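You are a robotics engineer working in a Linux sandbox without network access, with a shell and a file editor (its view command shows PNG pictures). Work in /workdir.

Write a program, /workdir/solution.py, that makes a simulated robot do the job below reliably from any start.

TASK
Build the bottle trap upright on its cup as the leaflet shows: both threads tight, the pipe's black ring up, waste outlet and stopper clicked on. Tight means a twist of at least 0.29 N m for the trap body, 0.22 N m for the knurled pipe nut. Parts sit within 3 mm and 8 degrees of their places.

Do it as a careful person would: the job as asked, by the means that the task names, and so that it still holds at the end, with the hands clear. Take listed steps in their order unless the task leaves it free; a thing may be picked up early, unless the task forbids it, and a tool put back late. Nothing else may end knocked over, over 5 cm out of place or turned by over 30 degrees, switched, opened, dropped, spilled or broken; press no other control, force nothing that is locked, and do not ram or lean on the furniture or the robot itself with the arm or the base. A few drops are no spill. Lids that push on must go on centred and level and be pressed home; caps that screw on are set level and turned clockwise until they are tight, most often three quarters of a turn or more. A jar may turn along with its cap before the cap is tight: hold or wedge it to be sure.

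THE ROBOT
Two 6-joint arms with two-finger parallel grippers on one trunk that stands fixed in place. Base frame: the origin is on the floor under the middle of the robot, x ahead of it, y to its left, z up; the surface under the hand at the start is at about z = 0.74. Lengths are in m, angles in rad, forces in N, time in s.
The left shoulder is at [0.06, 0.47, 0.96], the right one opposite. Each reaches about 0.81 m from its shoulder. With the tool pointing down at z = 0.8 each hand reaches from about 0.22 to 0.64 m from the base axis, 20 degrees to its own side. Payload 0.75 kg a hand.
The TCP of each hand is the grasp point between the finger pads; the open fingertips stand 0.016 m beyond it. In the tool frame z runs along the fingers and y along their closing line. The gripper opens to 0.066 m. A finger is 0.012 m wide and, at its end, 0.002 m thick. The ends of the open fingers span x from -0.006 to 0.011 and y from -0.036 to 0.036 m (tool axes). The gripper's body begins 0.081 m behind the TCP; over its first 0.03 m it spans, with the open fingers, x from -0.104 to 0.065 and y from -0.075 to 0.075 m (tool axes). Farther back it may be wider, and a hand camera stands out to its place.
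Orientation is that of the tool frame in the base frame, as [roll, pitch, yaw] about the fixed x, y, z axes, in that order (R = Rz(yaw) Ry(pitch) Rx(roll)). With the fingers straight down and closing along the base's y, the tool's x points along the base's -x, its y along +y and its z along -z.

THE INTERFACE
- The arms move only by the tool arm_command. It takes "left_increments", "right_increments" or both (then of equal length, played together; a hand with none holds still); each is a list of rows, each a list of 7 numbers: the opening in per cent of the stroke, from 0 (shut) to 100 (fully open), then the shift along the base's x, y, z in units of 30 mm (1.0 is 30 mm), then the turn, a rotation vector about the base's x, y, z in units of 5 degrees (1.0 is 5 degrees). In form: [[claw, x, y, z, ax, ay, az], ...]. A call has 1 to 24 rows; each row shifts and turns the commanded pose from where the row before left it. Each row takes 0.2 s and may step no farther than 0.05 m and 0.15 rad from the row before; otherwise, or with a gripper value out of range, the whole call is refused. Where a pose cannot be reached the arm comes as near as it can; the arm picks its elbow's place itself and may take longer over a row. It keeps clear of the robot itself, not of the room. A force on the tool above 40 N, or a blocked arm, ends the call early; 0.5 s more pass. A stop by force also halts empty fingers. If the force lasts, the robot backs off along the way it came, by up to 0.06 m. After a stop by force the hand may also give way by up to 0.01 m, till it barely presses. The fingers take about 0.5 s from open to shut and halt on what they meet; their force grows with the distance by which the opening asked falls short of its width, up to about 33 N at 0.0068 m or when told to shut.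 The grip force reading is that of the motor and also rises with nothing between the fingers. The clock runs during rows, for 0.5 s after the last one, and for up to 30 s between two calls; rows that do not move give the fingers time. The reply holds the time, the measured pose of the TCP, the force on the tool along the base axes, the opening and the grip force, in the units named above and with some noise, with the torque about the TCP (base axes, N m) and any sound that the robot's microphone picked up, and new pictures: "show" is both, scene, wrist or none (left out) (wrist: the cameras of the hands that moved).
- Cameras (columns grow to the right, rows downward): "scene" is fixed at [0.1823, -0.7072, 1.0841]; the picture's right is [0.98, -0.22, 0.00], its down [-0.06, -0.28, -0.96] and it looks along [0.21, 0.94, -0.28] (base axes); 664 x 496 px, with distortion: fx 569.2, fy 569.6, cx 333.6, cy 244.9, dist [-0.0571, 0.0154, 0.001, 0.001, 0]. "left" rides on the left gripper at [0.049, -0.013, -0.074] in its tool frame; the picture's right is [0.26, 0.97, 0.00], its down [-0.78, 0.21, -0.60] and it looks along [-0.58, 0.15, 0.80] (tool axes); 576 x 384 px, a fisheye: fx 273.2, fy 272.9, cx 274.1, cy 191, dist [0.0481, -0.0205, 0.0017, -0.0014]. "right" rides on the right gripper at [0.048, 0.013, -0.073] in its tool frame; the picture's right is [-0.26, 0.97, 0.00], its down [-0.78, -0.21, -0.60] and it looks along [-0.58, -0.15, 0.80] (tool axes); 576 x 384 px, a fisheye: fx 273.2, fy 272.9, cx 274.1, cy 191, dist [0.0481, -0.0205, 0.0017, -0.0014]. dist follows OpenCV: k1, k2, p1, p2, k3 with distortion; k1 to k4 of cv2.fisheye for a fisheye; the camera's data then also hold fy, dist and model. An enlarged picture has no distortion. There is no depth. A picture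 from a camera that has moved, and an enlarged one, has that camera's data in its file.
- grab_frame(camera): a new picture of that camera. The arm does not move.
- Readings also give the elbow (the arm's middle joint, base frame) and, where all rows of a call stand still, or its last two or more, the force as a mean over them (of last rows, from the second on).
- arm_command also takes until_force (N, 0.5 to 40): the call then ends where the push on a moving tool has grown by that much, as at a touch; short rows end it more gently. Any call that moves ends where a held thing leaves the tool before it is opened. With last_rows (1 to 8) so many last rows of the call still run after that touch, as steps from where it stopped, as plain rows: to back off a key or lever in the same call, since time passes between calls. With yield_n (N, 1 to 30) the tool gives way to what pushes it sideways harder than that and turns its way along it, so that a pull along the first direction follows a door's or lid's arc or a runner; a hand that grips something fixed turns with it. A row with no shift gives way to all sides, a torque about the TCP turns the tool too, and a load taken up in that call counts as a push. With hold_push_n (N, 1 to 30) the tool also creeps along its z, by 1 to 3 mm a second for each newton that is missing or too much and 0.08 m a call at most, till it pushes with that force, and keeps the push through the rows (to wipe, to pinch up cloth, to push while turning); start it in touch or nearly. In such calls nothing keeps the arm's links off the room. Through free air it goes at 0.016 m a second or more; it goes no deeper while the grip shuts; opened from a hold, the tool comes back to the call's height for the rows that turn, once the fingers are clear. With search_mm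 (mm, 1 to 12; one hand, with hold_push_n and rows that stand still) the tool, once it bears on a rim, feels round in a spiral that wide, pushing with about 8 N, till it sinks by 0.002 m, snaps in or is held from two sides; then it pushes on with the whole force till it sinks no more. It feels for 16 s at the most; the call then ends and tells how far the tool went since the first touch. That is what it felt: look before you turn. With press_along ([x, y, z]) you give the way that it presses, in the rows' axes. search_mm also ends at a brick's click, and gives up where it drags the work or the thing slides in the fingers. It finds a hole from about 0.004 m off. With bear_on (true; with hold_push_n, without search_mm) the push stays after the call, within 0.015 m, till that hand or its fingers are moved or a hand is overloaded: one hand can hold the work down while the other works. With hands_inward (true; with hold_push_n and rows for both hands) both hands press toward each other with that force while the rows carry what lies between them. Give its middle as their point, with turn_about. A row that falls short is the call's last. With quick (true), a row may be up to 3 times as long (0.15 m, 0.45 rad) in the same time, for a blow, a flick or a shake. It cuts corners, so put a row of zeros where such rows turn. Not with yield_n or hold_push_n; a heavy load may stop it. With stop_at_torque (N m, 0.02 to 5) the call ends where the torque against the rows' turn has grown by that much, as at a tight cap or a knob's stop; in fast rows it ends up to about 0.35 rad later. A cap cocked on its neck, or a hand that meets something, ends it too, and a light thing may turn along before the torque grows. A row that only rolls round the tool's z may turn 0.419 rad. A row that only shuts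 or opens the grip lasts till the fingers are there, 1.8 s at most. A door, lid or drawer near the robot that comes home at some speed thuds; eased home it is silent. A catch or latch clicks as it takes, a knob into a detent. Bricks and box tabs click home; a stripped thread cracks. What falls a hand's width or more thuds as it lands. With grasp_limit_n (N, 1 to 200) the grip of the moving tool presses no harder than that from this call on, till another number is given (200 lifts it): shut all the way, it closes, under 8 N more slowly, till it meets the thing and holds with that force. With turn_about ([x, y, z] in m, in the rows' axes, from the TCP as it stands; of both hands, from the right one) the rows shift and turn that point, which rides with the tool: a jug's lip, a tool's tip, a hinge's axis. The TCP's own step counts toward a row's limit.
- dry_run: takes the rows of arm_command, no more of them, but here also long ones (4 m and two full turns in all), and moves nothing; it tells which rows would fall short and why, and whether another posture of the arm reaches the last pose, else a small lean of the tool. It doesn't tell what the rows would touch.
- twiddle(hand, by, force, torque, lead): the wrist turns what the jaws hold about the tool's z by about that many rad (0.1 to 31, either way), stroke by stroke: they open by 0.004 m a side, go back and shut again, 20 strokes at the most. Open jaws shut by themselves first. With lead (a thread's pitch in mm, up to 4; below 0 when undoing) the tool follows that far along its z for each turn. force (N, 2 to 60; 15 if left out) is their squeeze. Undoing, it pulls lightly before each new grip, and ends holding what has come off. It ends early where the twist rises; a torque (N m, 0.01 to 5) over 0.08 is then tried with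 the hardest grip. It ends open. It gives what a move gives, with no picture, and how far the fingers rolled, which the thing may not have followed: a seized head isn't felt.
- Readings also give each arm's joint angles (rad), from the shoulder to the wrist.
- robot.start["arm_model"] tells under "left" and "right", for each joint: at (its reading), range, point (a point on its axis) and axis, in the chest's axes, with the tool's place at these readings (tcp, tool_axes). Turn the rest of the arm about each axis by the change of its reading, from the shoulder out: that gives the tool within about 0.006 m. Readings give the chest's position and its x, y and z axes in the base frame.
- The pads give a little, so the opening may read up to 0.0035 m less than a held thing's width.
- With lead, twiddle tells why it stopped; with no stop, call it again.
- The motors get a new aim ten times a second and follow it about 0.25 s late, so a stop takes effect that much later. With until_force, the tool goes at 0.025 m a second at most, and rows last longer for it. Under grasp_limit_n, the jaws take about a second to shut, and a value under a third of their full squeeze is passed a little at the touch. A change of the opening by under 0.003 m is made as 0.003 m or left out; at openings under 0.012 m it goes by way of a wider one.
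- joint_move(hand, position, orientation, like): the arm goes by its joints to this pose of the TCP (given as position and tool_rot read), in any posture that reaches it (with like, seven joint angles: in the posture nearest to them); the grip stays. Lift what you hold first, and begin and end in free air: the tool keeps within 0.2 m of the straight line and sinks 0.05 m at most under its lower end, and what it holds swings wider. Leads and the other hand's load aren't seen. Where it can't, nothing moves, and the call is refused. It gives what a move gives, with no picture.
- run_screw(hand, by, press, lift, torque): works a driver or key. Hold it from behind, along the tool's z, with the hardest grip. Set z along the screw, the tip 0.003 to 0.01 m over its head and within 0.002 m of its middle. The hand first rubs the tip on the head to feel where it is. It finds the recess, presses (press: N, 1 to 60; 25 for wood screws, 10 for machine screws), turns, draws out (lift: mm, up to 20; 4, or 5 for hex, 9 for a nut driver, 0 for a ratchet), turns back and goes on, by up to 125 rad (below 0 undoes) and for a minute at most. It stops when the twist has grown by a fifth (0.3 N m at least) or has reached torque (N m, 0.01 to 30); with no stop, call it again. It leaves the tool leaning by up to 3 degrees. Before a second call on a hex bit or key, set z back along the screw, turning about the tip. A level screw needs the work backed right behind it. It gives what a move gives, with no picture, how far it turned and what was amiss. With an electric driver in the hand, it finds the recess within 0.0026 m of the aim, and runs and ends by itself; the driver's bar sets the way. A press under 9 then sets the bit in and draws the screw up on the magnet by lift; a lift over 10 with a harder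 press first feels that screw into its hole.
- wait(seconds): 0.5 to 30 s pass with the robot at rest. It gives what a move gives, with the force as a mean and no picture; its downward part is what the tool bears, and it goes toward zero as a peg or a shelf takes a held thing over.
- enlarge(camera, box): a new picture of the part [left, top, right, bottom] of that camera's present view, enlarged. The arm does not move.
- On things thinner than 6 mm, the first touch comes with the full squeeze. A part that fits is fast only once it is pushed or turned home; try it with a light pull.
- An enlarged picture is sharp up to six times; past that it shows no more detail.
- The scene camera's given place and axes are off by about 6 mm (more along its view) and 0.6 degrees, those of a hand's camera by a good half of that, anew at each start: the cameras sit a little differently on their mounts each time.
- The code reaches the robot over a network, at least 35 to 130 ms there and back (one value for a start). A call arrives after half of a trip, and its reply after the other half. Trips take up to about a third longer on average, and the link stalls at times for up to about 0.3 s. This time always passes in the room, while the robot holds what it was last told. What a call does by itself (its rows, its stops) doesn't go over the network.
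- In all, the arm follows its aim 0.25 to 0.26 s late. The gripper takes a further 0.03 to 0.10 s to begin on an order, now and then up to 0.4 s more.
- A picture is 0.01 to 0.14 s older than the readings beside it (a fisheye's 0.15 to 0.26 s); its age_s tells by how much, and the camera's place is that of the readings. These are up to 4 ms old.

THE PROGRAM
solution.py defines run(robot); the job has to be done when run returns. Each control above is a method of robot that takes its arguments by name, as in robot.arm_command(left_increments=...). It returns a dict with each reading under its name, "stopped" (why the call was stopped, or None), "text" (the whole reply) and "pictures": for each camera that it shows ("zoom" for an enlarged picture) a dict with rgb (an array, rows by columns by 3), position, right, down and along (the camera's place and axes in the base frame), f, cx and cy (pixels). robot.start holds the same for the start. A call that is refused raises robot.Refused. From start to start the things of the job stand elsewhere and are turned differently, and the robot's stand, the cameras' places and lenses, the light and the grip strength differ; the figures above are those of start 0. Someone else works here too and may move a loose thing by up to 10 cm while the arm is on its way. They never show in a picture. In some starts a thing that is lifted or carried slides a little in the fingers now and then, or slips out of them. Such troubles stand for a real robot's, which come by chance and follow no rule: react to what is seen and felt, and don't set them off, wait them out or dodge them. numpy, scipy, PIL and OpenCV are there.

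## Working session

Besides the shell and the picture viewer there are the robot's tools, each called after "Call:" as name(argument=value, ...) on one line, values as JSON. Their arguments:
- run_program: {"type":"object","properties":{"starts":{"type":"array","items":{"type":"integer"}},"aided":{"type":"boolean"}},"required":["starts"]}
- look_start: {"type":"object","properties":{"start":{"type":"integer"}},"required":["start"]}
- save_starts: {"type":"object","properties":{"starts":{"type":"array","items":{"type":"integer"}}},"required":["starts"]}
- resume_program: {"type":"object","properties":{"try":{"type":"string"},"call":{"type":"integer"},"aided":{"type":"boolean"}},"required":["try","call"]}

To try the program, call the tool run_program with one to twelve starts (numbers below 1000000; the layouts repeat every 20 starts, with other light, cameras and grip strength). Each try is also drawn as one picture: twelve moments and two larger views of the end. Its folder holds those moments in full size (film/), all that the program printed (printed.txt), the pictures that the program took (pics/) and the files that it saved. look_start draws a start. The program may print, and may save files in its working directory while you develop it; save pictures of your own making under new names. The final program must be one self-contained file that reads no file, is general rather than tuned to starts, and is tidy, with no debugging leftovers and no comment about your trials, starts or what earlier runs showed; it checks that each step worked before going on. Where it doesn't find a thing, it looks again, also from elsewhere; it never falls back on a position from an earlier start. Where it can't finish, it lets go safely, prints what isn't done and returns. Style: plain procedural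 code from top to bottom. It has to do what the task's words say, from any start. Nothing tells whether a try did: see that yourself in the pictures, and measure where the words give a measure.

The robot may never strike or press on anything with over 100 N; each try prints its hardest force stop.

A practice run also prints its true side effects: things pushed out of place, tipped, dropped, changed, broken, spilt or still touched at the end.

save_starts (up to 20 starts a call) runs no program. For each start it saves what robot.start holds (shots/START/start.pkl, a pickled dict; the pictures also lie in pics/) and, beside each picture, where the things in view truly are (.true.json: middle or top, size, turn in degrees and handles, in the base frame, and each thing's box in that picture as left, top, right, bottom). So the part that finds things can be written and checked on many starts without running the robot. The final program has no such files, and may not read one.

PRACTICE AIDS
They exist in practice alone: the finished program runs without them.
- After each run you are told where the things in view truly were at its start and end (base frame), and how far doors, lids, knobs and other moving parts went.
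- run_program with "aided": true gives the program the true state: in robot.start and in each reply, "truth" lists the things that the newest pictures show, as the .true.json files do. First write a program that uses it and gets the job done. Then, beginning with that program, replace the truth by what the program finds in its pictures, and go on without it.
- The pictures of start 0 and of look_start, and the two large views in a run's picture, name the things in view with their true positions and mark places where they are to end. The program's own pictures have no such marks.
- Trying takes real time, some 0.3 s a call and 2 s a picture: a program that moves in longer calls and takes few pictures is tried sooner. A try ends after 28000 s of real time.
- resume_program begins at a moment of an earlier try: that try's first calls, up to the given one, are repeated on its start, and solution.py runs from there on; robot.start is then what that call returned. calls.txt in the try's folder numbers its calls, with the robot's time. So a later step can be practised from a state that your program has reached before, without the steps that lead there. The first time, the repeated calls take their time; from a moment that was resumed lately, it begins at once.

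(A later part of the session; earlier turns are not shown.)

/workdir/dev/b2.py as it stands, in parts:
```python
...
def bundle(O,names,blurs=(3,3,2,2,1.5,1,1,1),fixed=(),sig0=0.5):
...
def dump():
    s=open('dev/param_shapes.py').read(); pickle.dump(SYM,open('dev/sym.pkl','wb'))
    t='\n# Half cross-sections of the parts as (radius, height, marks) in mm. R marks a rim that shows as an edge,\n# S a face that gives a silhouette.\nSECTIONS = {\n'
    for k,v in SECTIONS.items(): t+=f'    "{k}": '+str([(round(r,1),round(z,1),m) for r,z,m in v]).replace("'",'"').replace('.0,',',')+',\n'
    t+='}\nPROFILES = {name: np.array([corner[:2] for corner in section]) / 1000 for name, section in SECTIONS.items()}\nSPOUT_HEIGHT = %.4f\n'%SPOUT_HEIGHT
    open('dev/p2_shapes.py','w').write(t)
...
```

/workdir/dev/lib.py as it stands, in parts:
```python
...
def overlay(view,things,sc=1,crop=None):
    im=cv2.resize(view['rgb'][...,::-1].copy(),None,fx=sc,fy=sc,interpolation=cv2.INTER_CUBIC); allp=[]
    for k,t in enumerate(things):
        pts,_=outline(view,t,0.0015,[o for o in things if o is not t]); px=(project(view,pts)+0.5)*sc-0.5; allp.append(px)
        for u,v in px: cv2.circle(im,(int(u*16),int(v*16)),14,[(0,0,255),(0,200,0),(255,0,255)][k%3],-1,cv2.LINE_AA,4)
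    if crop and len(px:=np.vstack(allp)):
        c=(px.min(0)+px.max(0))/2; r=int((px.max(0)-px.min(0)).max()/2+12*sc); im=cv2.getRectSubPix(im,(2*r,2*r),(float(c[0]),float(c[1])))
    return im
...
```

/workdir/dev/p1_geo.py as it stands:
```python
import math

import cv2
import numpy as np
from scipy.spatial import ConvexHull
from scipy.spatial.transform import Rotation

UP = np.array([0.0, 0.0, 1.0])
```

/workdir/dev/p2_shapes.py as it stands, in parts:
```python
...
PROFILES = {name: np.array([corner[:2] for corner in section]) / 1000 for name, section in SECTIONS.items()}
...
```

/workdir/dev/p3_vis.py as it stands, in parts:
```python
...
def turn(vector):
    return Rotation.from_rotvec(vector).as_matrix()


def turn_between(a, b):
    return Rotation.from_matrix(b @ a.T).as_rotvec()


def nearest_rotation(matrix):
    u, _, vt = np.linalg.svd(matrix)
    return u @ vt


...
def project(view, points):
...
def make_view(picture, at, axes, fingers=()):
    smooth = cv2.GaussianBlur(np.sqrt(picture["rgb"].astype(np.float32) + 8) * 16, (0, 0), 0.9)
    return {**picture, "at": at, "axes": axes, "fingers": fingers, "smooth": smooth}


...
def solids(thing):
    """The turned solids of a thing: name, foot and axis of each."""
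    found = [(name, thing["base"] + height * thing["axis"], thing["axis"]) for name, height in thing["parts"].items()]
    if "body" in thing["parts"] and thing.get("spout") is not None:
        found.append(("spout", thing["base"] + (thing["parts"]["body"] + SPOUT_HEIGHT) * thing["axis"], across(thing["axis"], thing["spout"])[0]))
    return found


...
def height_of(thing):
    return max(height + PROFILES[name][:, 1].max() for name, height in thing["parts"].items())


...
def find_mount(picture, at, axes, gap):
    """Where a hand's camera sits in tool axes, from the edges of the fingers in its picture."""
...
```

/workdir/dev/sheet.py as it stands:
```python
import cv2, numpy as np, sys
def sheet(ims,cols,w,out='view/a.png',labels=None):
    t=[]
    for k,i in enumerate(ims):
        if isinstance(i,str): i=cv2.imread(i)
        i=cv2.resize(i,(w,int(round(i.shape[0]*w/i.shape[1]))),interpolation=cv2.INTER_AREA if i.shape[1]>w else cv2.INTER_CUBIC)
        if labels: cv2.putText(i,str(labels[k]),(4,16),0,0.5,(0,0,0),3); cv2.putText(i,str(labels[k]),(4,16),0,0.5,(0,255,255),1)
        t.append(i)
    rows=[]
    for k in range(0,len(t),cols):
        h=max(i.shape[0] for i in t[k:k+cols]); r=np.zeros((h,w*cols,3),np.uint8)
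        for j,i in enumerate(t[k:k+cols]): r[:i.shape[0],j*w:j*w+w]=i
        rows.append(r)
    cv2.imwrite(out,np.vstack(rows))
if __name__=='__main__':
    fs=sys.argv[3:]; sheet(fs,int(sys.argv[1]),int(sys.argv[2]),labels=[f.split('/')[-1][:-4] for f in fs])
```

```bash
cd /workdir
cat > dev/p4_mot.py <<'EOF'


def call(name, **arguments):
    reply = getattr(state["robot"], name)(**arguments)
    if "left_position" in reply:
        state["reading"] = reply
    return reply


def reading(hand, name):
    return state["reading"][hand + "_" + name]


def set_up_arm(hand):
    start = state["robot"].start
    model, chest, picture = start["arm_model"][hand], np.array(start["chest position"]), start["pictures"][hand]
    axes = np.delete(model["axis"], 2, 0)
    tool = Rotation.from_euler("xyz", start[hand + "_tool_rot"]).as_matrix()
    arms[hand] = {
        "home": np.delete(model["at"], 2), "range": np.delete(model["range"], 2, 0),
        "points": np.delete(model["point"], 2, 0) + chest, "axes": axes / np.linalg.norm(axes, axis=1)[:, None],
        "tcp": model["tcp"] + chest, "tool": nearest_rotation(np.transpose(model["tool_axes"])),
        "spin": np.sign(axes[5] @ model["tool_axes"][2]), "offset": np.zeros(6), "shift": np.zeros(3),
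        "sag": np.array([2.0, 15.0, 8.0, 0.0, -2.0, 0.0]) / 1000, "friction": np.array([4.0, 17.0, 11.0, 8.0, 8.0, 5.0]) / 1000,
        "doubt": np.tile(np.diag([25e-6, 4e-6]), (6, 1, 1)), "opening": WIDE, "held": None,
        "eye": tool.T @ (np.array(picture["position"]) - start[hand + "_position"]),
        "eye_axes": nearest_rotation(tool.T @ np.transpose([picture["right"], picture["down"], picture["along"]])),
    }


def forward(hand, q):
    """Tool position, tool axes and Jacobian as the robot reckons them at these joint angles."""
    arm = arms[hand]
    rotation, shift, axes, points = np.eye(3), np.zeros(3), [], []
    for point, axis, step in zip(arm["points"], arm["axes"], turn(arm["axes"] * (q - arm["home"])[:, None])):
        axes.append(rotation @ axis)
        points.append(rotation @ point + shift)
        shift = shift + rotation @ (point - step @ point)
        rotation = rotation @ step
    tcp = rotation @ arm["tcp"] + shift
    return tcp, rotation @ arm["tool"], np.vstack([np.cross(axes, tcp - np.array(points)).T, np.transpose(axes)])


def joints(hand):
    """The joint readings, sharpened by the reading of the tool's pose."""
    q = np.delete(reading(hand, "joint angles"), 2)
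    tcp, tool, jacobian = forward(hand, q)
    error = np.r_[reading(hand, "position") - tcp, turn_between(tool, Rotation.from_euler("xyz", reading(hand, "tool_rot")).as_matrix())]
    weighted = jacobian.T * [16, 16, 16, 1, 1, 1]
    return q + np.linalg.solve(weighted @ jacobian + np.eye(6), weighted @ error)


def pose(hand, q=None, point=np.zeros(3)):
    """Where a point of the tool truly is, the tool's true axes, and the Jacobian of that point."""
    tcp, tool, jacobian = forward(hand, (joints(hand) if q is None else q) + arms[hand]["offset"])
    jacobian[:3] += np.cross(jacobian[3:].T, tool @ point).T
    return tcp + arms[hand]["shift"] + tool @ point, tool, jacobian


def solve(hand, q, point, axis, goal, goal_axis=UP):
    """Joint angles that bring a point and an axis of the tool to their goals, the wrist's roll kept."""
    q = np.array(q, float)
    for _ in range(30):
        at, tool, jacobian = pose(hand, q, point)
        a = np.vstack([jacobian[:3, :5], 0.3 * np.cross(jacobian[3:, :5].T, tool @ axis).T])
        step = np.linalg.solve(a.T @ a + 1e-4 * np.eye(5), a.T @ np.r_[goal - at, 0.3 * (goal_axis - tool @ axis)])
        q[:5] += step * min(1, 0.4 / (np.abs(step).max() + 1e-12))
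        q[2] = max(q[2], 0.2)
        if np.abs(step).max() < 3e-5:
            break
    return q


def anchor(hand):
    """Make the commanded pose known by a joint move to where the arm is."""
    q = joints(hand) - arms[hand]["sag"]
    tcp, tool, _ = forward(hand, q)
    call("joint_move", hand=hand, position=tcp.tolist(), orientation=Rotation.from_matrix(tool).as_euler("xyz").tolist(), like=np.insert(q, 2, 0).tolist())
    arms[hand]["command"] = q


def play(hand, commands, **options):
    """Send commanded joint angles as rows of tool increments."""
    arm = arms[hand]
    claw = float(np.clip(arm["opening"] / WIDE * 100, 0, 100))
    rows, reached = [], []
    last = arm["command"]
    before = forward(hand, last)
    for command in commands:
        goal = forward(hand, command)
        count = int(max(np.linalg.norm(goal[0] - before[0]) / 0.04, np.linalg.norm(turn_between(before[1], goal[1])) / 0.14)) + 1
        for k in range(1, count + 1):
            reached.append(last + (command - last) * k / count)
            after = forward(hand, reached[-1])
            rows.append([claw, *((after[0] - before[0]) / 0.03).tolist(), *(np.degrees(turn_between(before[1], after[1])) / 5).tolist()])
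            before = after
        last = command
    for first in range(0, len(rows), 24):
        reply = call("arm_command", **{hand + "_increments": rows[first:first + 24]}, show="none", **options)
        arm["command"] = reached[min(first + 24, len(rows)) - 1]
        if reply["stopped"]:
            arm["command"] = joints(hand)
            break
    return reply


def follow(hand, path, least=0.001, learn=True, push=0.0, **options):
    """Lead the joints along a path, commanding each ahead by its friction and sag and by a downward push."""
    arm = arms[hand]
    begin = joints(hand)
    mark, command, commands = begin.copy(), arm["command"], []
    way = np.where(np.abs(path[0] - begin) > least, np.sign(path[0] - begin), 0)
    load = -push * pose(hand, begin)[2][2] / STIFFNESS
    for k, q in enumerate(path):
        ahead = path[min(k + 1, len(path) - 1)]
        way = np.where(np.abs(ahead - mark) > least, np.sign(ahead - mark), way)
        mark = np.where(np.abs(ahead - mark) > least, q, mark)
        command = np.where(way != 0, q - arm["sag"] + way * arm["friction"] + load, command)
        commands.append(command)
    reply = play(hand, commands + [command], **options)
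    if learn and not reply["stopped"]:
        now = joints(hand)
        travel = np.abs(now - begin)[1:5].max()
        for j in np.flatnonzero(way):
            if j in (3, 5) and abs(now[4]) < 0.25:
                continue
            arm["doubt"][j] += np.diag([2e-6 + (0.03 * travel) ** 2, 1e-6 + (0.01 * travel) ** 2])
            h = np.array([1, -way[j]])
            surprise = np.clip(now[j] - command[j] - h @ [arm["sag"][j], arm["friction"][j]], -0.015, 0.015)
            gain = arm["doubt"][j] @ h / (h @ arm["doubt"][j] @ h + 1.5e-6)
            arm["sag"][j] += gain[0] * surprise
            arm["friction"][j] = np.clip(arm["friction"][j] + gain[1] * surprise, 0.002, 0.04)
            arm["doubt"][j] -= np.outer(gain, h @ arm["doubt"][j])
    return reply


def upright(tilt):
    """The vertical in tool axes when the fingers point outward by this angle."""
    return np.array([-math.sin(tilt), 0, -math.cos(tilt)])


def plan(hand, q, point, axis, goal, goal_axis=UP, roll=None, speed=0.03):
    """Joint angles along a straight way of a point of the tool, starting and ending gently."""
    at, tool, _ = pose(hand, q, point)
    swing = Rotation.align_vectors([goal_axis], [tool @ axis])[0].as_rotvec()
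    first_roll = q[5]
    spin = 0 if roll is None else roll * arms[hand]["spin"] - arms[hand]["offset"][5] - q[5]
    count = int(1.5 * max(np.linalg.norm(goal - at) / speed, np.linalg.norm(swing) / 0.1, abs(spin) / 0.13)) + 2
    path = []
    for share in np.arange(1, count + 1) / count:
        share = share * share * (3 - 2 * share)
        q = solve(hand, np.r_[q[:5], first_roll + share * spin], point, axis, at + share * (goal - at), turn(share * swing) @ tool @ axis)
        path.append(q)
    return path


def move(hand, point, axis, goal, goal_axis=UP, roll=None, speed=0.03, **options):
    return follow(hand, plan(hand, joints(hand), point, axis, goal, goal_axis, roll, speed), **options)


def set_grip(hand, opening, rows=4, **options):
    arms[hand]["opening"] = opening
    return play(hand, [arms[hand]["command"]] * rows, **options)
EOF
cat >> dev/p1_geo.py <<'EOF'
HANDS = ("left", "right")
TABLE = 0.74
WIDE = 0.066
STIFFNESS = np.array([43.0, 265.0, 227.0, 10.4, 37.0, 10.4])

state = {}
arms = {}
sightings = []
EOF
cat > dev/p5_see.py <<'EOF'


def placed(thing, origin, axes):
    """A thing given in a frame, in the frame in which that one has this origin and these axes."""
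    spout = thing.get("spout")
    return {**thing, "base": origin + axes @ thing["base"], "axis": axes @ thing["axis"], "spout": None if spout is None else axes @ spout}


def in_tool(hand, thing):
    at, tool, _ = pose(hand)
    return placed(thing, -tool.T @ at, tool.T)


def in_room(hand, thing):
    return placed(thing, *pose(hand)[:2])


def hand_view(hand, picture):
    at, tool, _ = pose(hand)
    fingers = [(at + side * tool[:, 1] * reading(hand, "finger_gap") / 2, tool * [1, side, 1]) for side in (-1, 1)]
    return make_view(picture, at + tool @ arms[hand]["eye"], tool @ arms[hand]["eye_axes"], fingers)


def look(hand, things, margin=0.008):
    """An enlarged view of these things from a hand's camera."""
    at, tool, _ = pose(hand)
    lens = {**state["lenses"][hand], "at": at + tool @ arms[hand]["eye"], "axes": tool @ arms[hand]["eye_axes"]}
    ring = np.array([[math.cos(angle), math.sin(angle), 0] for angle in np.arange(12) * math.pi / 6])
    pixels = project(lens, np.vstack([base + z * axis + (r + margin) * ring for thing in things for name, base, axis in solids(thing) if name != "spout" for r, z in PROFILES[name]]))
    low, high = pixels.min(0), pixels.max(0)
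    half = int(np.clip((high - low).max() / 2 + 6, 40, 150))
    u, v = np.clip((low + high) / 2, half, [576 - half, 384 - half]).astype(int).tolist()
    return hand_view(hand, call("enlarge", camera=hand, box=[u - half, v - half, u + half, v + half])["pictures"]["zoom"])


def calibrate_mount(hand):
    picture = call("enlarge", camera=hand, box=[140, 60, 420, 340])["pictures"]["zoom"]
    eye, match = find_mount(picture, arms[hand]["eye"], arms[hand]["eye_axes"], reading(hand, "finger_gap"))
    if match > 0.7:
        arms[hand]["eye"] = eye
    return match > 0.7


def calibrate_joints():
    """Fit the offsets of the joint readings so that all sightings of standing parts agree, upright and at their heights."""
    marks = sorted({sighting["mark"] for sighting in sightings})
    spread = np.array(([0.03, 0.015, 0.015, 0.05, 0.04, 0.05] + [0.002] * 3) * 2)
    places = np.zeros((len(marks), 2))
    for round_ in range(4):
        rows = [np.eye(18, 18 + 2 * len(marks)) / spread[:, None]]
        errors = [-np.concatenate([arms[hand][key] for hand in HANDS for key in ("offset", "shift")]) / spread]
        for sighting in sightings:
            at, tool, jacobian = pose(sighting["hand"], sighting["q"], sighting["point"])
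            axis, first, mark = tool @ sighting["axis"], 9 * HANDS.index(sighting["hand"]), marks.index(sighting["mark"])
            row = np.zeros((5, 18 + 2 * len(marks)))
            row[:3, first:first + 9] = np.hstack([jacobian[:3], np.eye(3)])
            row[3:, first:first + 6] = np.cross(jacobian[3:].T, axis).T[:2]
            row[:2, 18 + 2 * mark:20 + 2 * mark] = -np.eye(2)
            error = (np.r_[places[mark], sighting["height"], 0, 0] - np.r_[at, axis[:2]]) / sighting["spread"]
            weight = 1 / np.sqrt(1 + (error / 2.5) ** 2) if round_ else np.ones(5)
            rows.append(row * (weight / sighting["spread"])[:, None])
            errors.append(error * weight)
        step = np.linalg.lstsq(np.vstack(rows), np.concatenate(errors), rcond=None)[0]
        places += step[18:].reshape(-1, 2)
        for hand, part in zip(HANDS, (step[:9], step[9:18])):
            arms[hand]["offset"] += part[:6]
            arms[hand]["shift"] += part[6:]


def sight(hand, thing, floor):
    """Learn from a part seen standing on a floor of known height; gives the part as it is then placed."""
    local, height = in_tool(hand, thing), height_of(thing)
    point = local["base"] + height * local["axis"]
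    distance = np.linalg.norm(point - arms[hand]["eye"])
    sightings.append({"hand": hand, "q": joints(hand), "point": point, "axis": local["axis"], "mark": thing["mark"], "height": floor + height,
                      "spread": np.array([0.0003 + 0.005 * distance] * 2 + [0.0006 + 0.008 * distance] + [0.005 if height > 0.03 else 0.01] * 2)})
    calibrate_joints()
    return in_room(hand, local)


def new_mark():
    state["marks"] = state.get("marks", 0) + 1
    return state["marks"]
EOF
cat > dev/dbg.py <<'EOF'

import pickle,copy,base64
np.set_printoptions(precision=2, suppress=True, linewidth=220)
TRUE={'cup':'trap cup','seal':'cup seal','washer':'pipe washer','body':'trap body','pipe':'inlet pipe','nut':'knurled pipe nut','outlet':'waste outlet','sieve':'hair sieve','stopper':'mushroom stopper'}
LOG=[]; FITS=[]; _call=call; _fit=fit
def call(name, **kw):
    r=_call(name, **kw); state['n']=state.get('n',0)+1
    LOG.append(dict(n=state['n'],name=name,tag=state.get('tag'),kw=kw,r={k:v for k,v in r.items() if k!='pictures'},cmd={h:arms[h].get('command') for h in arms}))
    if r.get('truth'): state['truth']={**state.get('truth',{}),**{t['name']:t for t in r['truth']}}
    if r['stopped']: print('STOP',state['n'],r['stopped'])
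    extra=[l for l in r['text'].split('\n') if l and not l.startswith(('left_','right_','t:','chest','left joints','right joints','stops so far')) and name not in('enlarge','grab_frame')]
    if extra: print('  TEXT',state['n'],extra)
    return r
def fit(view,thing,others=(),**kw):
    t=_fit(view,thing,others,**kw); FITS.append(dict(n=state['n'],tag=state.get('tag'),view={k:v for k,v in view.items() if k!='smooth'},guess=thing,thing=t,others=list(others)))
    print(f"  fit {state['n']} {list(t['parts'])} base {t['base']*1e3} moved {(t['base']-thing['base'])*1e3} axis {np.degrees(t['axis'][:2])} m {t['match']:.2f}")
    return t
def save():
    for f in FITS:
        if isinstance(f['view']['rgb'],np.ndarray) and f['view']['rgb'].ndim==3: f['view']['rgb']=cv2.imencode('.jpg',f['view']['rgb'],[1,95])[1].tobytes()
    pickle.dump(dict(log=LOG,fits=FITS,arms=arms,sightings=sightings),open('log.pkl','wb'))
def checkpoint(name,**extra):
    print('CHECKPOINT',name,state['n'],'t',state['reading']['t'])
    pickle.dump(dict(state={k:v for k,v in state.items() if k not in('robot','reading')},reading={k:v for k,v in state['reading'].items() if k!='pictures'},arms=arms,sightings=sightings,extra=extra),open(f'ck_{name}.pkl','wb'))
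def restore(robot):
    d=pickle.loads(base64.b64decode(RESUME)); state.update(d['state'],robot=robot,reading=d['reading']); arms.update(d['arms']); sightings[:]=d['sightings']; return d['extra']
def init(robot):
    state.update(robot=robot,reading=robot.start,n=0,lenses={h:{k:v for k,v in robot.start['pictures'][h].items() if k!='rgb'} for h in HANDS},scene={k:v for k,v in robot.start['pictures']['scene'].items() if k!='rgb'})
    if 'truth' in robot.start: state['truth']={t['name']:t for t in robot.start['truth']}
    for h in HANDS: set_up_arm(h)
def true_thing(n):
    t=state['truth'][TRUE[n]]; y=np.radians(t['yaw']); s=np.array([np.cos(y),np.sin(y),0]); b=np.array([*t['centre'][:2],t['foot_top_z'][0]])
    return dict(parts={n:0.},base=b-s*0.0135*(n=='body'),axis=UP,spout=s,mark=new_mark())
def tr(*names):
    for n in names: t=state['truth'][TRUE[n]]; print('    truth',n,t['centre'],t['foot_top_z'],'yaw',t['yaw'],'tilt',t['tilt'])
def rep(h,tag=''):
    p,R,_=pose(h); print(f"{state['n']:3d} t={state['reading']['t']:.1f} {tag:10s} tcp={p*1e3} z={np.degrees(R[:2,2])} lag={((joints(h)-arms[h]['command'])*1e3).round(0)} F={reading(h,'force')} M={reading(h,'moment')} gap={reading(h,'finger_gap')} grip={reading(h,'grasp_force')}")
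def scene_zoom(P,rad):
    s=state['scene']; v={**s,'at':np.array(s['position']),'axes':np.array([s['right'],s['down'],s['along']]).T,'model':None}; u,w=project(v,np.array(P)); hh=min(240,max(41,v['f']*rad/np.linalg.norm(v['at']-P))); hw=hh*4/3
    u=np.clip(u,hw,664-hw); w=np.clip(w,hh,496-hh)
    return call('enlarge',camera='scene',box=[int(u-hw),int(w-hh),int(u+hw),int(w+hh)])
EOF
cat > dev/mk.sh <<'EOF'
#!/bin/bash
# mk.sh [-r checkpoint.pkl] extra files...   (p1..p5 always first)
cd /workdir; R=""; if [ "$1" = "-r" ]; then R=$2; shift; shift; fi
cat dev/p1_geo.py dev/p2_shapes.py dev/p3_vis.py dev/p4_mot.py dev/p5_see.py "$@" > solution.py
if [ -n "$R" ]; then echo "RESUME='$(base64 -w0 $R)'" >> solution.py; python3 -c "import pickle;print('resume at call',pickle.load(open('$R','rb'))['state']['n'])"; fi
python3 -m py_compile solution.py
EOF
cat > dev/e6.py <<'EOF'
O=np.zeros(3)
def run(robot):
    try: main(robot)
    finally: save()
def approach(h,th,tilt,tip,zgrip,roll=0,hover=0.035):
    floor=th['base'][2]; H=height_of(th); P=np.array([0.002 if tilt else 0,0,tip])
    for up in (H+0.07,H+hover):
        move(h,P,upright(tilt),np.r_[th['base'][:2],floor+up],roll=roll)
        th=sight(h,fit(look(h,[th],0.02),th,span=0.02),floor); print('  offsets',np.degrees(arms[h]['offset']),arms[h]['shift']*1e3,th['base']*1e3)
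    move(h,P,upright(tilt),th['base']+UP*(H+0.008),speed=0.012); rep(h,'above')
    th=sight(h,fit(look(h,[th]),th),floor)
    move(h,P,upright(tilt),th['base']+UP*zgrip,speed=0.008); rep(h,'at grip'); print('  err',(pose(h,None,P)[0]-th['base']-UP*zgrip)*1e3)
    return th
def main(robot):
    init(robot)
    for h in HANDS: anchor(h); print(h,calibrate_mount(h),arms[h]['eye']*1e3)
    move('right',O,upright(0),np.array([0.3,-0.35,1.0]),roll=0)
    h='left'; cup=true_thing('cup')
    for tilt,up in ((0.5,0.15),(0,0.12)):
        move(h,O,upright(tilt),cup['base']+UP*up,roll=0); call('grab_frame',camera=h); tr('cup')
        cup=sight(h,fit(look(h,[cup],0.025),cup,span=0.025),TABLE); print('  offsets',np.degrees(arms[h]['offset']),arms[h]['shift']*1e3,cup['base']*1e3)
    seal=approach(h,true_thing('seal'),0,0.016,-0.003)
    checkpoint('seal',cup=cup,seal=seal)
    for lim in (3,8,20):
        set_grip(h,0,8,grasp_limit_n=lim); rep(h,f'grip {lim}'); s=fit(look(h,[seal]),seal)
    set_grip(h,0,8,grasp_limit_n=6); rep(h)
    held=in_tool(h,s); move(h,held['base'],held['axis'],s['base']+UP*0.10,speed=0.02); rep(h,'lifted')
    held=in_tool(h,fit(look(h,[in_room(h,held)]),in_room(h,held))); print('held',held['base']*1e3,held['axis'])
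    for up in (0.085,0.070,0.063,0.054,0.047):
        move(h,held['base'],held['axis'],cup['base']+UP*up,speed=0.025 if up>0.08 else 0.005); rep(h,f'over {up}')
        s=in_room(h,held); v=look(h,[s,cup]); s=fit(v,s,[cup],span=0.004,depth=0.004); cup=fit(v,cup,[s],span=0.006,depth=0.006); held=in_tool(h,s)
        print('  rel',(s['base']-cup['base'])*1e3); tr('cup','seal')
    set_grip(h,WIDE,6); scene_zoom(cup['base']+UP*0.05,0.06)
    move(h,O,upright(0),cup['base']+UP*0.11,speed=0.01); look(h,[cup]); tr('cup','seal')
    body=true_thing('body'); move(h,O,upright(0),np.r_[cup['base'][:2],0.9])
    checkpoint('body',cup=cup,body=body)
EOF
dev/mk.sh dev/dbg.py dev/e6.py; cat dev/p2_shapes.py
```

```text
# Half cross-sections of the parts as (radius, height, marks) in mm. R marks a rim that shows as an edge,
# S a face that gives a silhouette.
SECTIONS = {
    "cup": [(0, 0, ""), (25.3, 0, ""), (26.2, 0.8, "RS"), (26.2, 41.4, ""), (27, 41.4, "RS"), (27, 44.6, "R"), (22.5, 44.6, "RS"), (22.5, 59, "R"), (21.5, 60, "R"), (19.5, 60, "R"), (19.5, 40.9, "R"), (22, 40.9, ""), (22, 4.7, "R"), (0, 4.7, "")],
    "seal": [(23.7, 0, "R"), (26.5, 0, ""), (27, 0.5, "RS"), (27, 4.6, "R"), (26.6, 5, ""), (23.7, 5, "R")],
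    "washer": [(17.1, 0, "R"), (19.6, 0, ""), (20, 0.4, "RS"), (20, 5.5, "R"), (19.5, 6, ""), (17.1, 6, "R")],
    "body": [(23.5, 0, ""), (25.3, 0, ""), (26.8, 1.5, "RS"), (26.8, 17.1, "R"), (25, 17.1, "S"), (25, 60.3, "R"), (23, 62.9, ""), (20, 62.9, "RS"), (20, 75.2, "R"), (19.2, 76, "R"), (17.2, 76, "R"), (17.2, 61.9, "R"), (21, 61.9, ""), (21, 17, ""), (23.5, 17, "")],
    "spout": [(12.3, 20, ""), (15.9, 20, "S"), (15.9, 44, ""), (15.8, 44, "S"), (15.8, 55, "R"), (12.3, 55, "R")],
    "pipe": [(12.8, 0, ""), (14.8, 0, ""), (16, 1.2, "RS"), (16, 89, "RS"), (16, 94.6, "RS"), (16, 98.6, "R"), (14.8, 100, "R"), (12.8, 100, "R")],
    "nut": [(21.4, 0, "R"), (25, 0, "RS"), (25, 16, ""), (25, 16, "S"), (25, 18.6, "R"), (23.5, 20.2, "R"), (16.6, 20.2, "R"), (16.6, 16.9, "R"), (21.4, 16.9, "")],
    "outlet": [(16.5, 0, ""), (20.2, 0, ""), (20.5, 0.4, "RS"), (20.5, 37.3, ""), (29, 37.3, "RS"), (29, 38.7, "R"), (27.8, 40, "R"), (18.4, 40, "R"), (16.9, 37.1, "R"), (16.9, 17.2, ""), (11.8, 17.2, "R"), (11.8, 14.4, "R"), (16.5, 14.4, "")],
    "sieve": [(0, 0, ""), (15.3, 0, ""), (16.2, 0.9, "RS"), (16.2, 10.8, "R"), (16.2, 10.9, "R"), (12.4, 10.9, "R"), (12.4, 2, ""), (4.5, 2, "S"), (4.5, 32.9, "R"), (3.5, 34, "R"), (0, 34, "")],
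    "stopper": [(0, 0, ""), (24, 0, "RS"), (24, 5, ""), (27, 5, "RS"), (27, 11, "RS"), (22, 13.8, "S"), (16, 16.3, "S"), (9, 18.1, ""), (0, 19, "")],
}
PROFILES = {name: np.array([corner[:2] for corner in section]) / 1000 for name, section in SECTIONS.items()}
SPOUT_HEIGHT = 0.0408
```

Call:
run_program(starts=[0], aided=true)

```text
start 0: the program ran to its end; ended at 52 s after 42 calls; force stops 0; side effects: none; picture: runs/008_start0/film.png
truly, at the start (base frame, m): trap cup middle [0.449, 0.11, 0.77], turned -66.0 degrees; cup seal middle [0.343, 0.283, 0.755], turned -103.0 degrees; inlet pipe middle [0.486, -0.089, 0.795], turned -78.0 degrees; pipe washer middle [0.409, 0.35, 0.756], turned -103.0 degrees; hair sieve middle [0.403, -0.108, 0.762], turned -78.0 degrees; trap body middle [0.51, 0.297, 0.783], turned -103.0 degrees; knurled pipe nut middle [0.32, -0.126, 0.755], turned -78.0 degrees; waste outlet middle [0.46, -0.182, 0.765], turned -78.0 degrees; mushroom stopper middle [0.368, -0.203, 0.755], turned -78.0 degrees; brown waste tray middle [0.407, -0.148, 0.745], turned -78.0 degrees; brown trap tray middle [0.434, 0.303, 0.746], turned -103.0 degrees; bottle trap leaflet middle [0.741, 0.095, 0.873], turned -85.0 degrees
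truly, at the end (base frame, m): trap cup middle [0.449, 0.11, 0.77], turned -66.0 degrees; cup seal middle [0.349, 0.285, 0.752], turned -103.0 degrees; inlet pipe middle [0.486, -0.089, 0.795], turned -78.0 degrees; pipe washer middle [0.413, 0.35, 0.754], turned -106.0 degrees; hair sieve middle [0.403, -0.108, 0.762], turned -78.0 degrees; trap body middle [0.507, 0.296, 0.783], turned -102.0 degrees; knurled pipe nut middle [0.32, -0.126, 0.755], turned -78.0 degrees; waste outlet middle [0.46, -0.182, 0.765], turned -78.0 degrees; mushroom stopper middle [0.368, -0.203, 0.755], turned -78.0 degrees; brown trap tray middle [0.431, 0.3, 0.746], turned -101.0 degrees; bottle trap leaflet middle [0.741, 0.095, 0.873], turned -85.0 degrees; brown waste tray middle [0.407, -0.148, 0.745], turned -78.0 degrees
6 -1.93] axis [-1.96  1.62] m 0.21
  fit 29 ['cup'] base [449.47 120.27 739.76] moved [ 0.16 -0.1  -0.27] axis [-0.01  0.1 ] m 0.78
  rel [-3.37 -3.86 86.99]
    truth cup [0.449, 0.11, 0.77] [0.74, 0.8] yaw -66.0 tilt 0
    truth seal [0.349, 0.285, 0.752] [0.743, 0.761] yaw -103.0 tilt 10
 30 t=41.1 over 0.07  tcp=[469.7  120.26 829.18] z=[-2.2   4.45] lag=[  3.  -5.  18.  -1. -14.  -0.] F=[-3.5, 3.0, 1.1] M=[0.06, 0.08, -0.01] gap=0.0 grip=8.3
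  fit 31 ['seal'] base [447.79 115.73 805.53] moved [-0.81 -3.38 -4.65] axis [-0.52  0.33] m 0.24
  fit 31 ['cup'] base [449.42 120.18 739.64] moved [-0.05 -0.08 -0.12] axis [-0.06  0.12] m 0.81
  rel [-1.62 -4.46 65.89]
    truth cup [0.449, 0.11, 0.77] [0.74, 0.8] yaw -66.0 tilt 0
    truth seal [0.349, 0.285, 0.752] [0.743, 0.761] yaw -103.0 tilt 10
 32 t=42.7 over 0.063 tcp=[472.74 125.69 825.07] z=[-2.84  4.83] lag=[  1.  -0.  11.  -2. -11.  -2.] F=[-7.4, 5.0, 0.9] M=[-0.04, -0.1, -0.02] gap=0.0 grip=8.2
  fit 33 ['seal'] base [449.99 121.76 793.85] moved [-0.65  0.66 -7.77] axis [2.03 1.56] m 0.36
  fit 33 ['cup'] base [449.6  120.22 739.71] moved [0.18 0.03 0.08] axis [-0.02  0.19] m 0.77
  rel [ 0.39  1.55 54.14]
    truth cup [0.449, 0.11, 0.77] [0.74, 0.8] yaw -66.0 tilt 0
    truth seal [0.349, 0.285, 0.752] [0.743, 0.761] yaw -103.0 tilt 10
 34 t=44.1 over 0.054 tcp=[470.2  120.98 821.59] z=[-0.64  6.33] lag=[-3. 32.  1.  4. -9.  1.] F=[1.4, -1.2, -2.6] M=[-0.11, -0.03, 0.01] gap=0.0 grip=8.0
  fit 35 ['seal'] base [449.59 120.52 779.79] moved [ 1.14  1.87 -9.72] axis [-0.9   0.64] m 0.72
  fit 35 ['cup'] base [449.55 120.51 739.91] moved [-0.05  0.29  0.19] axis [-0.05  0.08] m 0.80
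  rel [ 0.04  0.02 39.88]
    truth cup [0.449, 0.11, 0.77] [0.74, 0.8] yaw -66.0 tilt 0
    truth seal [0.349, 0.285, 0.752] [0.743, 0.761] yaw -103.0 tilt 10
 36 t=46.0 over 0.047 tcp=[470.44 120.17 827.81] z=[-1.75  6.9 ] lag=[  2.   1.  10.   1. -10.  -2.] F=[-5.9, 6.4, 0.3] M=[-0.04, -0.1, 0.01] gap=0.0 grip=8.1
  fit 37 ['seal'] base [449.34 122.95 786.1 ] moved [ 0.31  2.9  -0.3 ] axis [ 4.37 -0.67] m 0.33
  fit 37 ['cup'] base [449.56 120.39 739.79] moved [ 0.02 -0.11 -0.12] axis [-0.04  0.12] m 0.76
  rel [-0.23  2.56 46.32]
    truth cup [0.449, 0.11, 0.77] [0.74, 0.8] yaw -66.0 tilt 0
    truth seal [0.349, 0.285, 0.752] [0.743, 0.761] yaw -103.0 tilt 10
    truth cup [0.449, 0.11, 0.77] [0.74, 0.8] yaw -66.0 tilt 0
    truth seal [0.349, 0.285, 0.752] [0.743, 0.761] yaw -103.0 tilt 10
CHECKPOINT body 42 t 52.2
```

```bash
cd /workdir; head -50 runs/008_start0/printed.txt; head -30 runs/008_start0/calls.txt | cut -c1-150; cat > dev/showfits.py <<'EOF'
exec(open('/workdir/dev/lib.py').read())
def load(run):
    d=pickle.load(open(glob.glob(f'/workdir/runs/{run}*/log.pkl')[0],'rb'))
    for f in d['fits']:
        if isinstance(f['view']['rgb'],bytes): f['view']['rgb']=cv2.imdecode(np.frombuffer(f['view']['rgb'],np.uint8),1)
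    return d
if __name__=='__main__':
    d=load(sys.argv[1]); lo,hi=int(sys.argv[2]),int(sys.argv[3]); cols=int(sys.argv[4]) if len(sys.argv)>4 else 4; G={}
    for f in d['fits']:
        if lo<=f['n']<=hi: G.setdefault(f['n'],{})[tuple(f['thing']['parts'])]=f
    sheet([overlay(next(iter(g.values()))['view'],[f['thing'] for f in g.values()]) for g in G.values()],cols,min(576,2000//cols),labels=[f"{n} "+' '.join(f"{f['thing']['match']:.2f}" for f in g.values()) for n,g in G.items()])
EOF
python3 dev/showfits.py 008 0 30
```

```text
left True [ 53.23 -13.21 -74.07]
right True [ 53.69  14.07 -80.51]
    truth cup [0.449, 0.11, 0.77] [0.74, 0.8] yaw -66.0 tilt 0
  fit 8 ['cup'] base [447.82 103.31 743.13] moved [-1.18 -6.69  3.13] axis [0.49 3.16] m 0.83
  offsets [ 0.    0.01  0.09 -2.39  1.59 -1.28] [-0.    0.    0.15] [448.09 118.08 739.88]
    truth cup [0.449, 0.11, 0.77] [0.74, 0.8] yaw -66.0 tilt 0
  fit 11 ['cup'] base [445.6  115.55 740.01] moved [-2.49 -2.54  0.14] axis [0.72 0.93] m 0.77
  offsets [-0.   -0.02  0.14 -3.52  1.65  0.78] [-0.    0.    0.18] [449.31 120.36 740.03]
  fit 13 ['seal'] base [339.67 290.89 754.31] moved [-3.33  7.89  1.31] axis [ 0.89 -0.34] m 0.85
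  offsets [-0.01 -0.05  0.21 -3.53  1.52  0.76] [ 0.   0.  -0.1] [339.89 290.84 753.94]
  fit 15 ['seal'] base [339.72 290.65 753.16] moved [-0.16 -0.19 -0.78] axis [ 0.27 -0.05] m 0.85
  offsets [-0.01 -0.05  0.2  -3.54  1.5   0.78] [-0.   -0.   -0.16] [339.85 290.59 753.11]
 16 t=19.3 above      tcp=[339.28 290.52 780.54] z=[-0.16  0.06] lag=[-5.  4. -1.  2.  2. -0.] F=[0.1, -0.4, 2.4] M=[0.11, 0.06, 0.0] gap=0.066 grip=0.0
  fit 17 ['seal'] base [339.93 290.35 753.21] moved [ 0.08 -0.24  0.1 ] axis [-0.26  0.38] m 0.78
 18 t=21.1 at grip    tcp=[339.46 291.15 765.85] z=[-0.02  0.59] lag=[-1.  5. -2. -1.  8.  1.] F=[0.0, 0.3, 1.9] M=[0.08, 0.09, 0.03] gap=0.066 grip=0.0
  err [-0.4   0.89 -0.32]
CHECKPOINT seal 18 t 21.1
 19 t=25.5 grip 3     tcp=[339.79 292.06 764.64] z=[0.25 0.4 ] lag=[-4.  6.  3. -0. -4.  2.] F=[0.8, -1.0, 2.0] M=[0.01, 0.11, 0.01] gap=0.0357 grip=3.5
  fit 20 ['seal'] base [335.22 285.28 754.96] moved [-4.63 -5.14  1.79] axis [1.33 2.15] m 0.31
 21 t=27.8 grip 8     tcp=[338.87 292.85 764.62] z=[-0.03  0.64] lag=[-4.  6.  3. -2.  2.  0.] F=[-0.2, 1.2, 0.0] M=[-0.09, -0.12, 0.08] gap=0.0354 grip=6.4
  fit 22 ['seal'] base [339.26 286.5  746.24] moved [-0.59 -3.92 -6.93] axis [-1.55  2.39] m 0.30
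 23 t=30.1 grip 20    tcp=[338.74 292.52 764.56] z=[-0.1   0.49] lag=[-5.  6.  3.  3.  2. -2.] F=[-0.3, 0.8, 5.4] M=[0.23, 0.01, -0.06] gap=0.0351 grip=18.7
  fit 24 ['seal'] base [335.81 285.69 750.7 ] moved [-4.04 -4.74 -2.47] axis [-0.61  1.58] m 0.32
 25 t=32.5            tcp=[338.86 292.66 764.64] z=[-0.02  0.64] lag=[-3.  6.  2. -2.  2.  4.] F=[-0.6, 2.1, 4.4] M=[-0.04, 0.01, 0.07] gap=0.0354 grip=7.7
STOP 26 stopped in row 7 (left hand): the held thing left the tool; the commanded pose is now the measured one
  TEXT 26 ['stopped in row 7 (left hand): the held thing left the tool; the commanded pose is now the measured one']
 26 t=34.9 lifted     tcp=[339.98 289.6  847.53] z=[0.04 1.78] lag=[0. 0. 0. 0. 0. 0.] F=[1.0, -1.6, -1.9] M=[0.04, 0.06, -0.02] gap=0.0138 grip=0.0
  fit 27 ['seal'] base [325.6  288.24 829.66] moved [-11.16   5.25  -3.79] axis [-1.49  1.73] m 0.18
held [10.79 -9.71 17.81] [ 0.06  0.04 -1.  ]
 28 t=38.7 over 0.085 tcp=[466.6  117.75 846.38] z=[-0.34  3.08] lag=[-6. -1. 11.  2. -8. -3.] F=[-6.2, 5.4, 0.7] M=[-0.04, -0.1, -0.02] gap=0.0 grip=7.9
  fit 29 ['seal'] base [446.1  116.4  826.75] moved [-5.88 -2.26 -1.93] axis [-1.96  1.62] m 0.21
  fit 29 ['cup'] base [449.47 120.27 739.76] moved [ 0.16 -0.1  -0.27] axis [-0.01  0.1 ] m 0.78
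  rel [-3.37 -3.86 86.99]
    truth cup [0.449, 0.11, 0.77] [0.74, 0.8] yaw -66.0 tilt 0
    truth seal [0.349, 0.285, 0.752] [0.743, 0.761] yaw -103.0 tilt 10
 30 t=41.1 over 0.07  tcp=[469.7  120.26 829.18] z=[-2.2   4.45] lag=[  3.  -5.  18.  -1. -14.  -0.] F=[-3.5, 3.0, 1.1] M=[0.06, 0.08, -0.01] gap=0.0 grip=8.3
  fit 31 ['seal'] base [447.79 115.73 805.53] moved [-0.81 -3.38 -4.65] axis [-0.52  0.33] m 0.24
  fit 31 ['cup'] base [449.42 120.18 739.64] moved [-0.05 -0.08 -0.12] axis [-0.06  0.12] m 0.81
  rel [-1.62 -4.46 65.89]
    truth cup [0.449, 0.11, 0.77] [0.74, 0.8] yaw -66.0 tilt 0
    truth seal [0.349, 0.285, 0.752] [0.743, 0.761] yaw -103.0 tilt 10
 32 t=42.7 over 0.063 tcp=[472.74 125.69 825.07] z=[-2.84  4.83] lag=[  1.  -0.  11.  -2. -11.  -2.] F=[-7.4, 5.0, 0.9] M=[-0.04, -0.1, -0.02] gap=0.0 grip=8.2
  fit 33 ['seal'] base [449.99 121.76 793.85] moved [-0.65  0.66 -7.77] axis [2.03 1.56] m 0.36
  fit 33 ['cup'] base [449.6  120.22 739.71] moved [0.18 0.03 0.08] axis [-0.02  0.19] m 0.77
  rel [ 0.39  1.55 54.14]
    truth cup [0.449, 0.11, 0.77] [0.74, 0.8] yaw -66.0 tilt 0
    truth seal [0.349, 0.285, 0.752] [0.743, 0.761] yaw -103.0 tilt 10
 34 t=44.1 over 0.054 tcp=[470.2  120.98 821.59] z=[-0.64  6.33] lag=[-3. 32.  1.  4. -9.  1.] F=[1.4, -1.2, -2.6] M=[-0.11, -0.03, 0.01] gap=0.0 grip=8.0
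  fit 35 ['seal'] base [449.59 120.52 779.79] moved [ 1.14  1.87 -9.72] axis [-0.9   0.64] m 0.72
  fit 35 ['cup'] base [449.55 120.51 739.91] moved [-0.05  0.29  0.19] axis [-0.05  0.08] m 0.80
1 0.8 s joint_move
2 0.8 s enlarge
3 2.0 s joint_move
4 2.1 s enlarge
5 5.5 s arm_command
6 8.7 s arm_command
7 8.7 s grab_frame
8 8.8 s enlarge
9 11.7 s arm_command
10 11.8 s grab_frame
11 11.8 s enlarge
12 15.4 s arm_command
13 15.4 s enlarge
14 17.2 s arm_command
15 17.3 s enlarge
16 19.3 s arm_command
17 19.4 s enlarge
18 21.1 s arm_command
19 25.5 s arm_command
20 25.5 s enlarge
21 27.8 s arm_command
22 27.9 s enlarge
23 30.1 s arm_command
24 30.2 s enlarge
25 32.5 s arm_command
26 34.9 s arm_command
27 35.0 s enlarge
28 38.7 s arm_command
29 38.7 s enlarge
30 41.1 s arm_command
```

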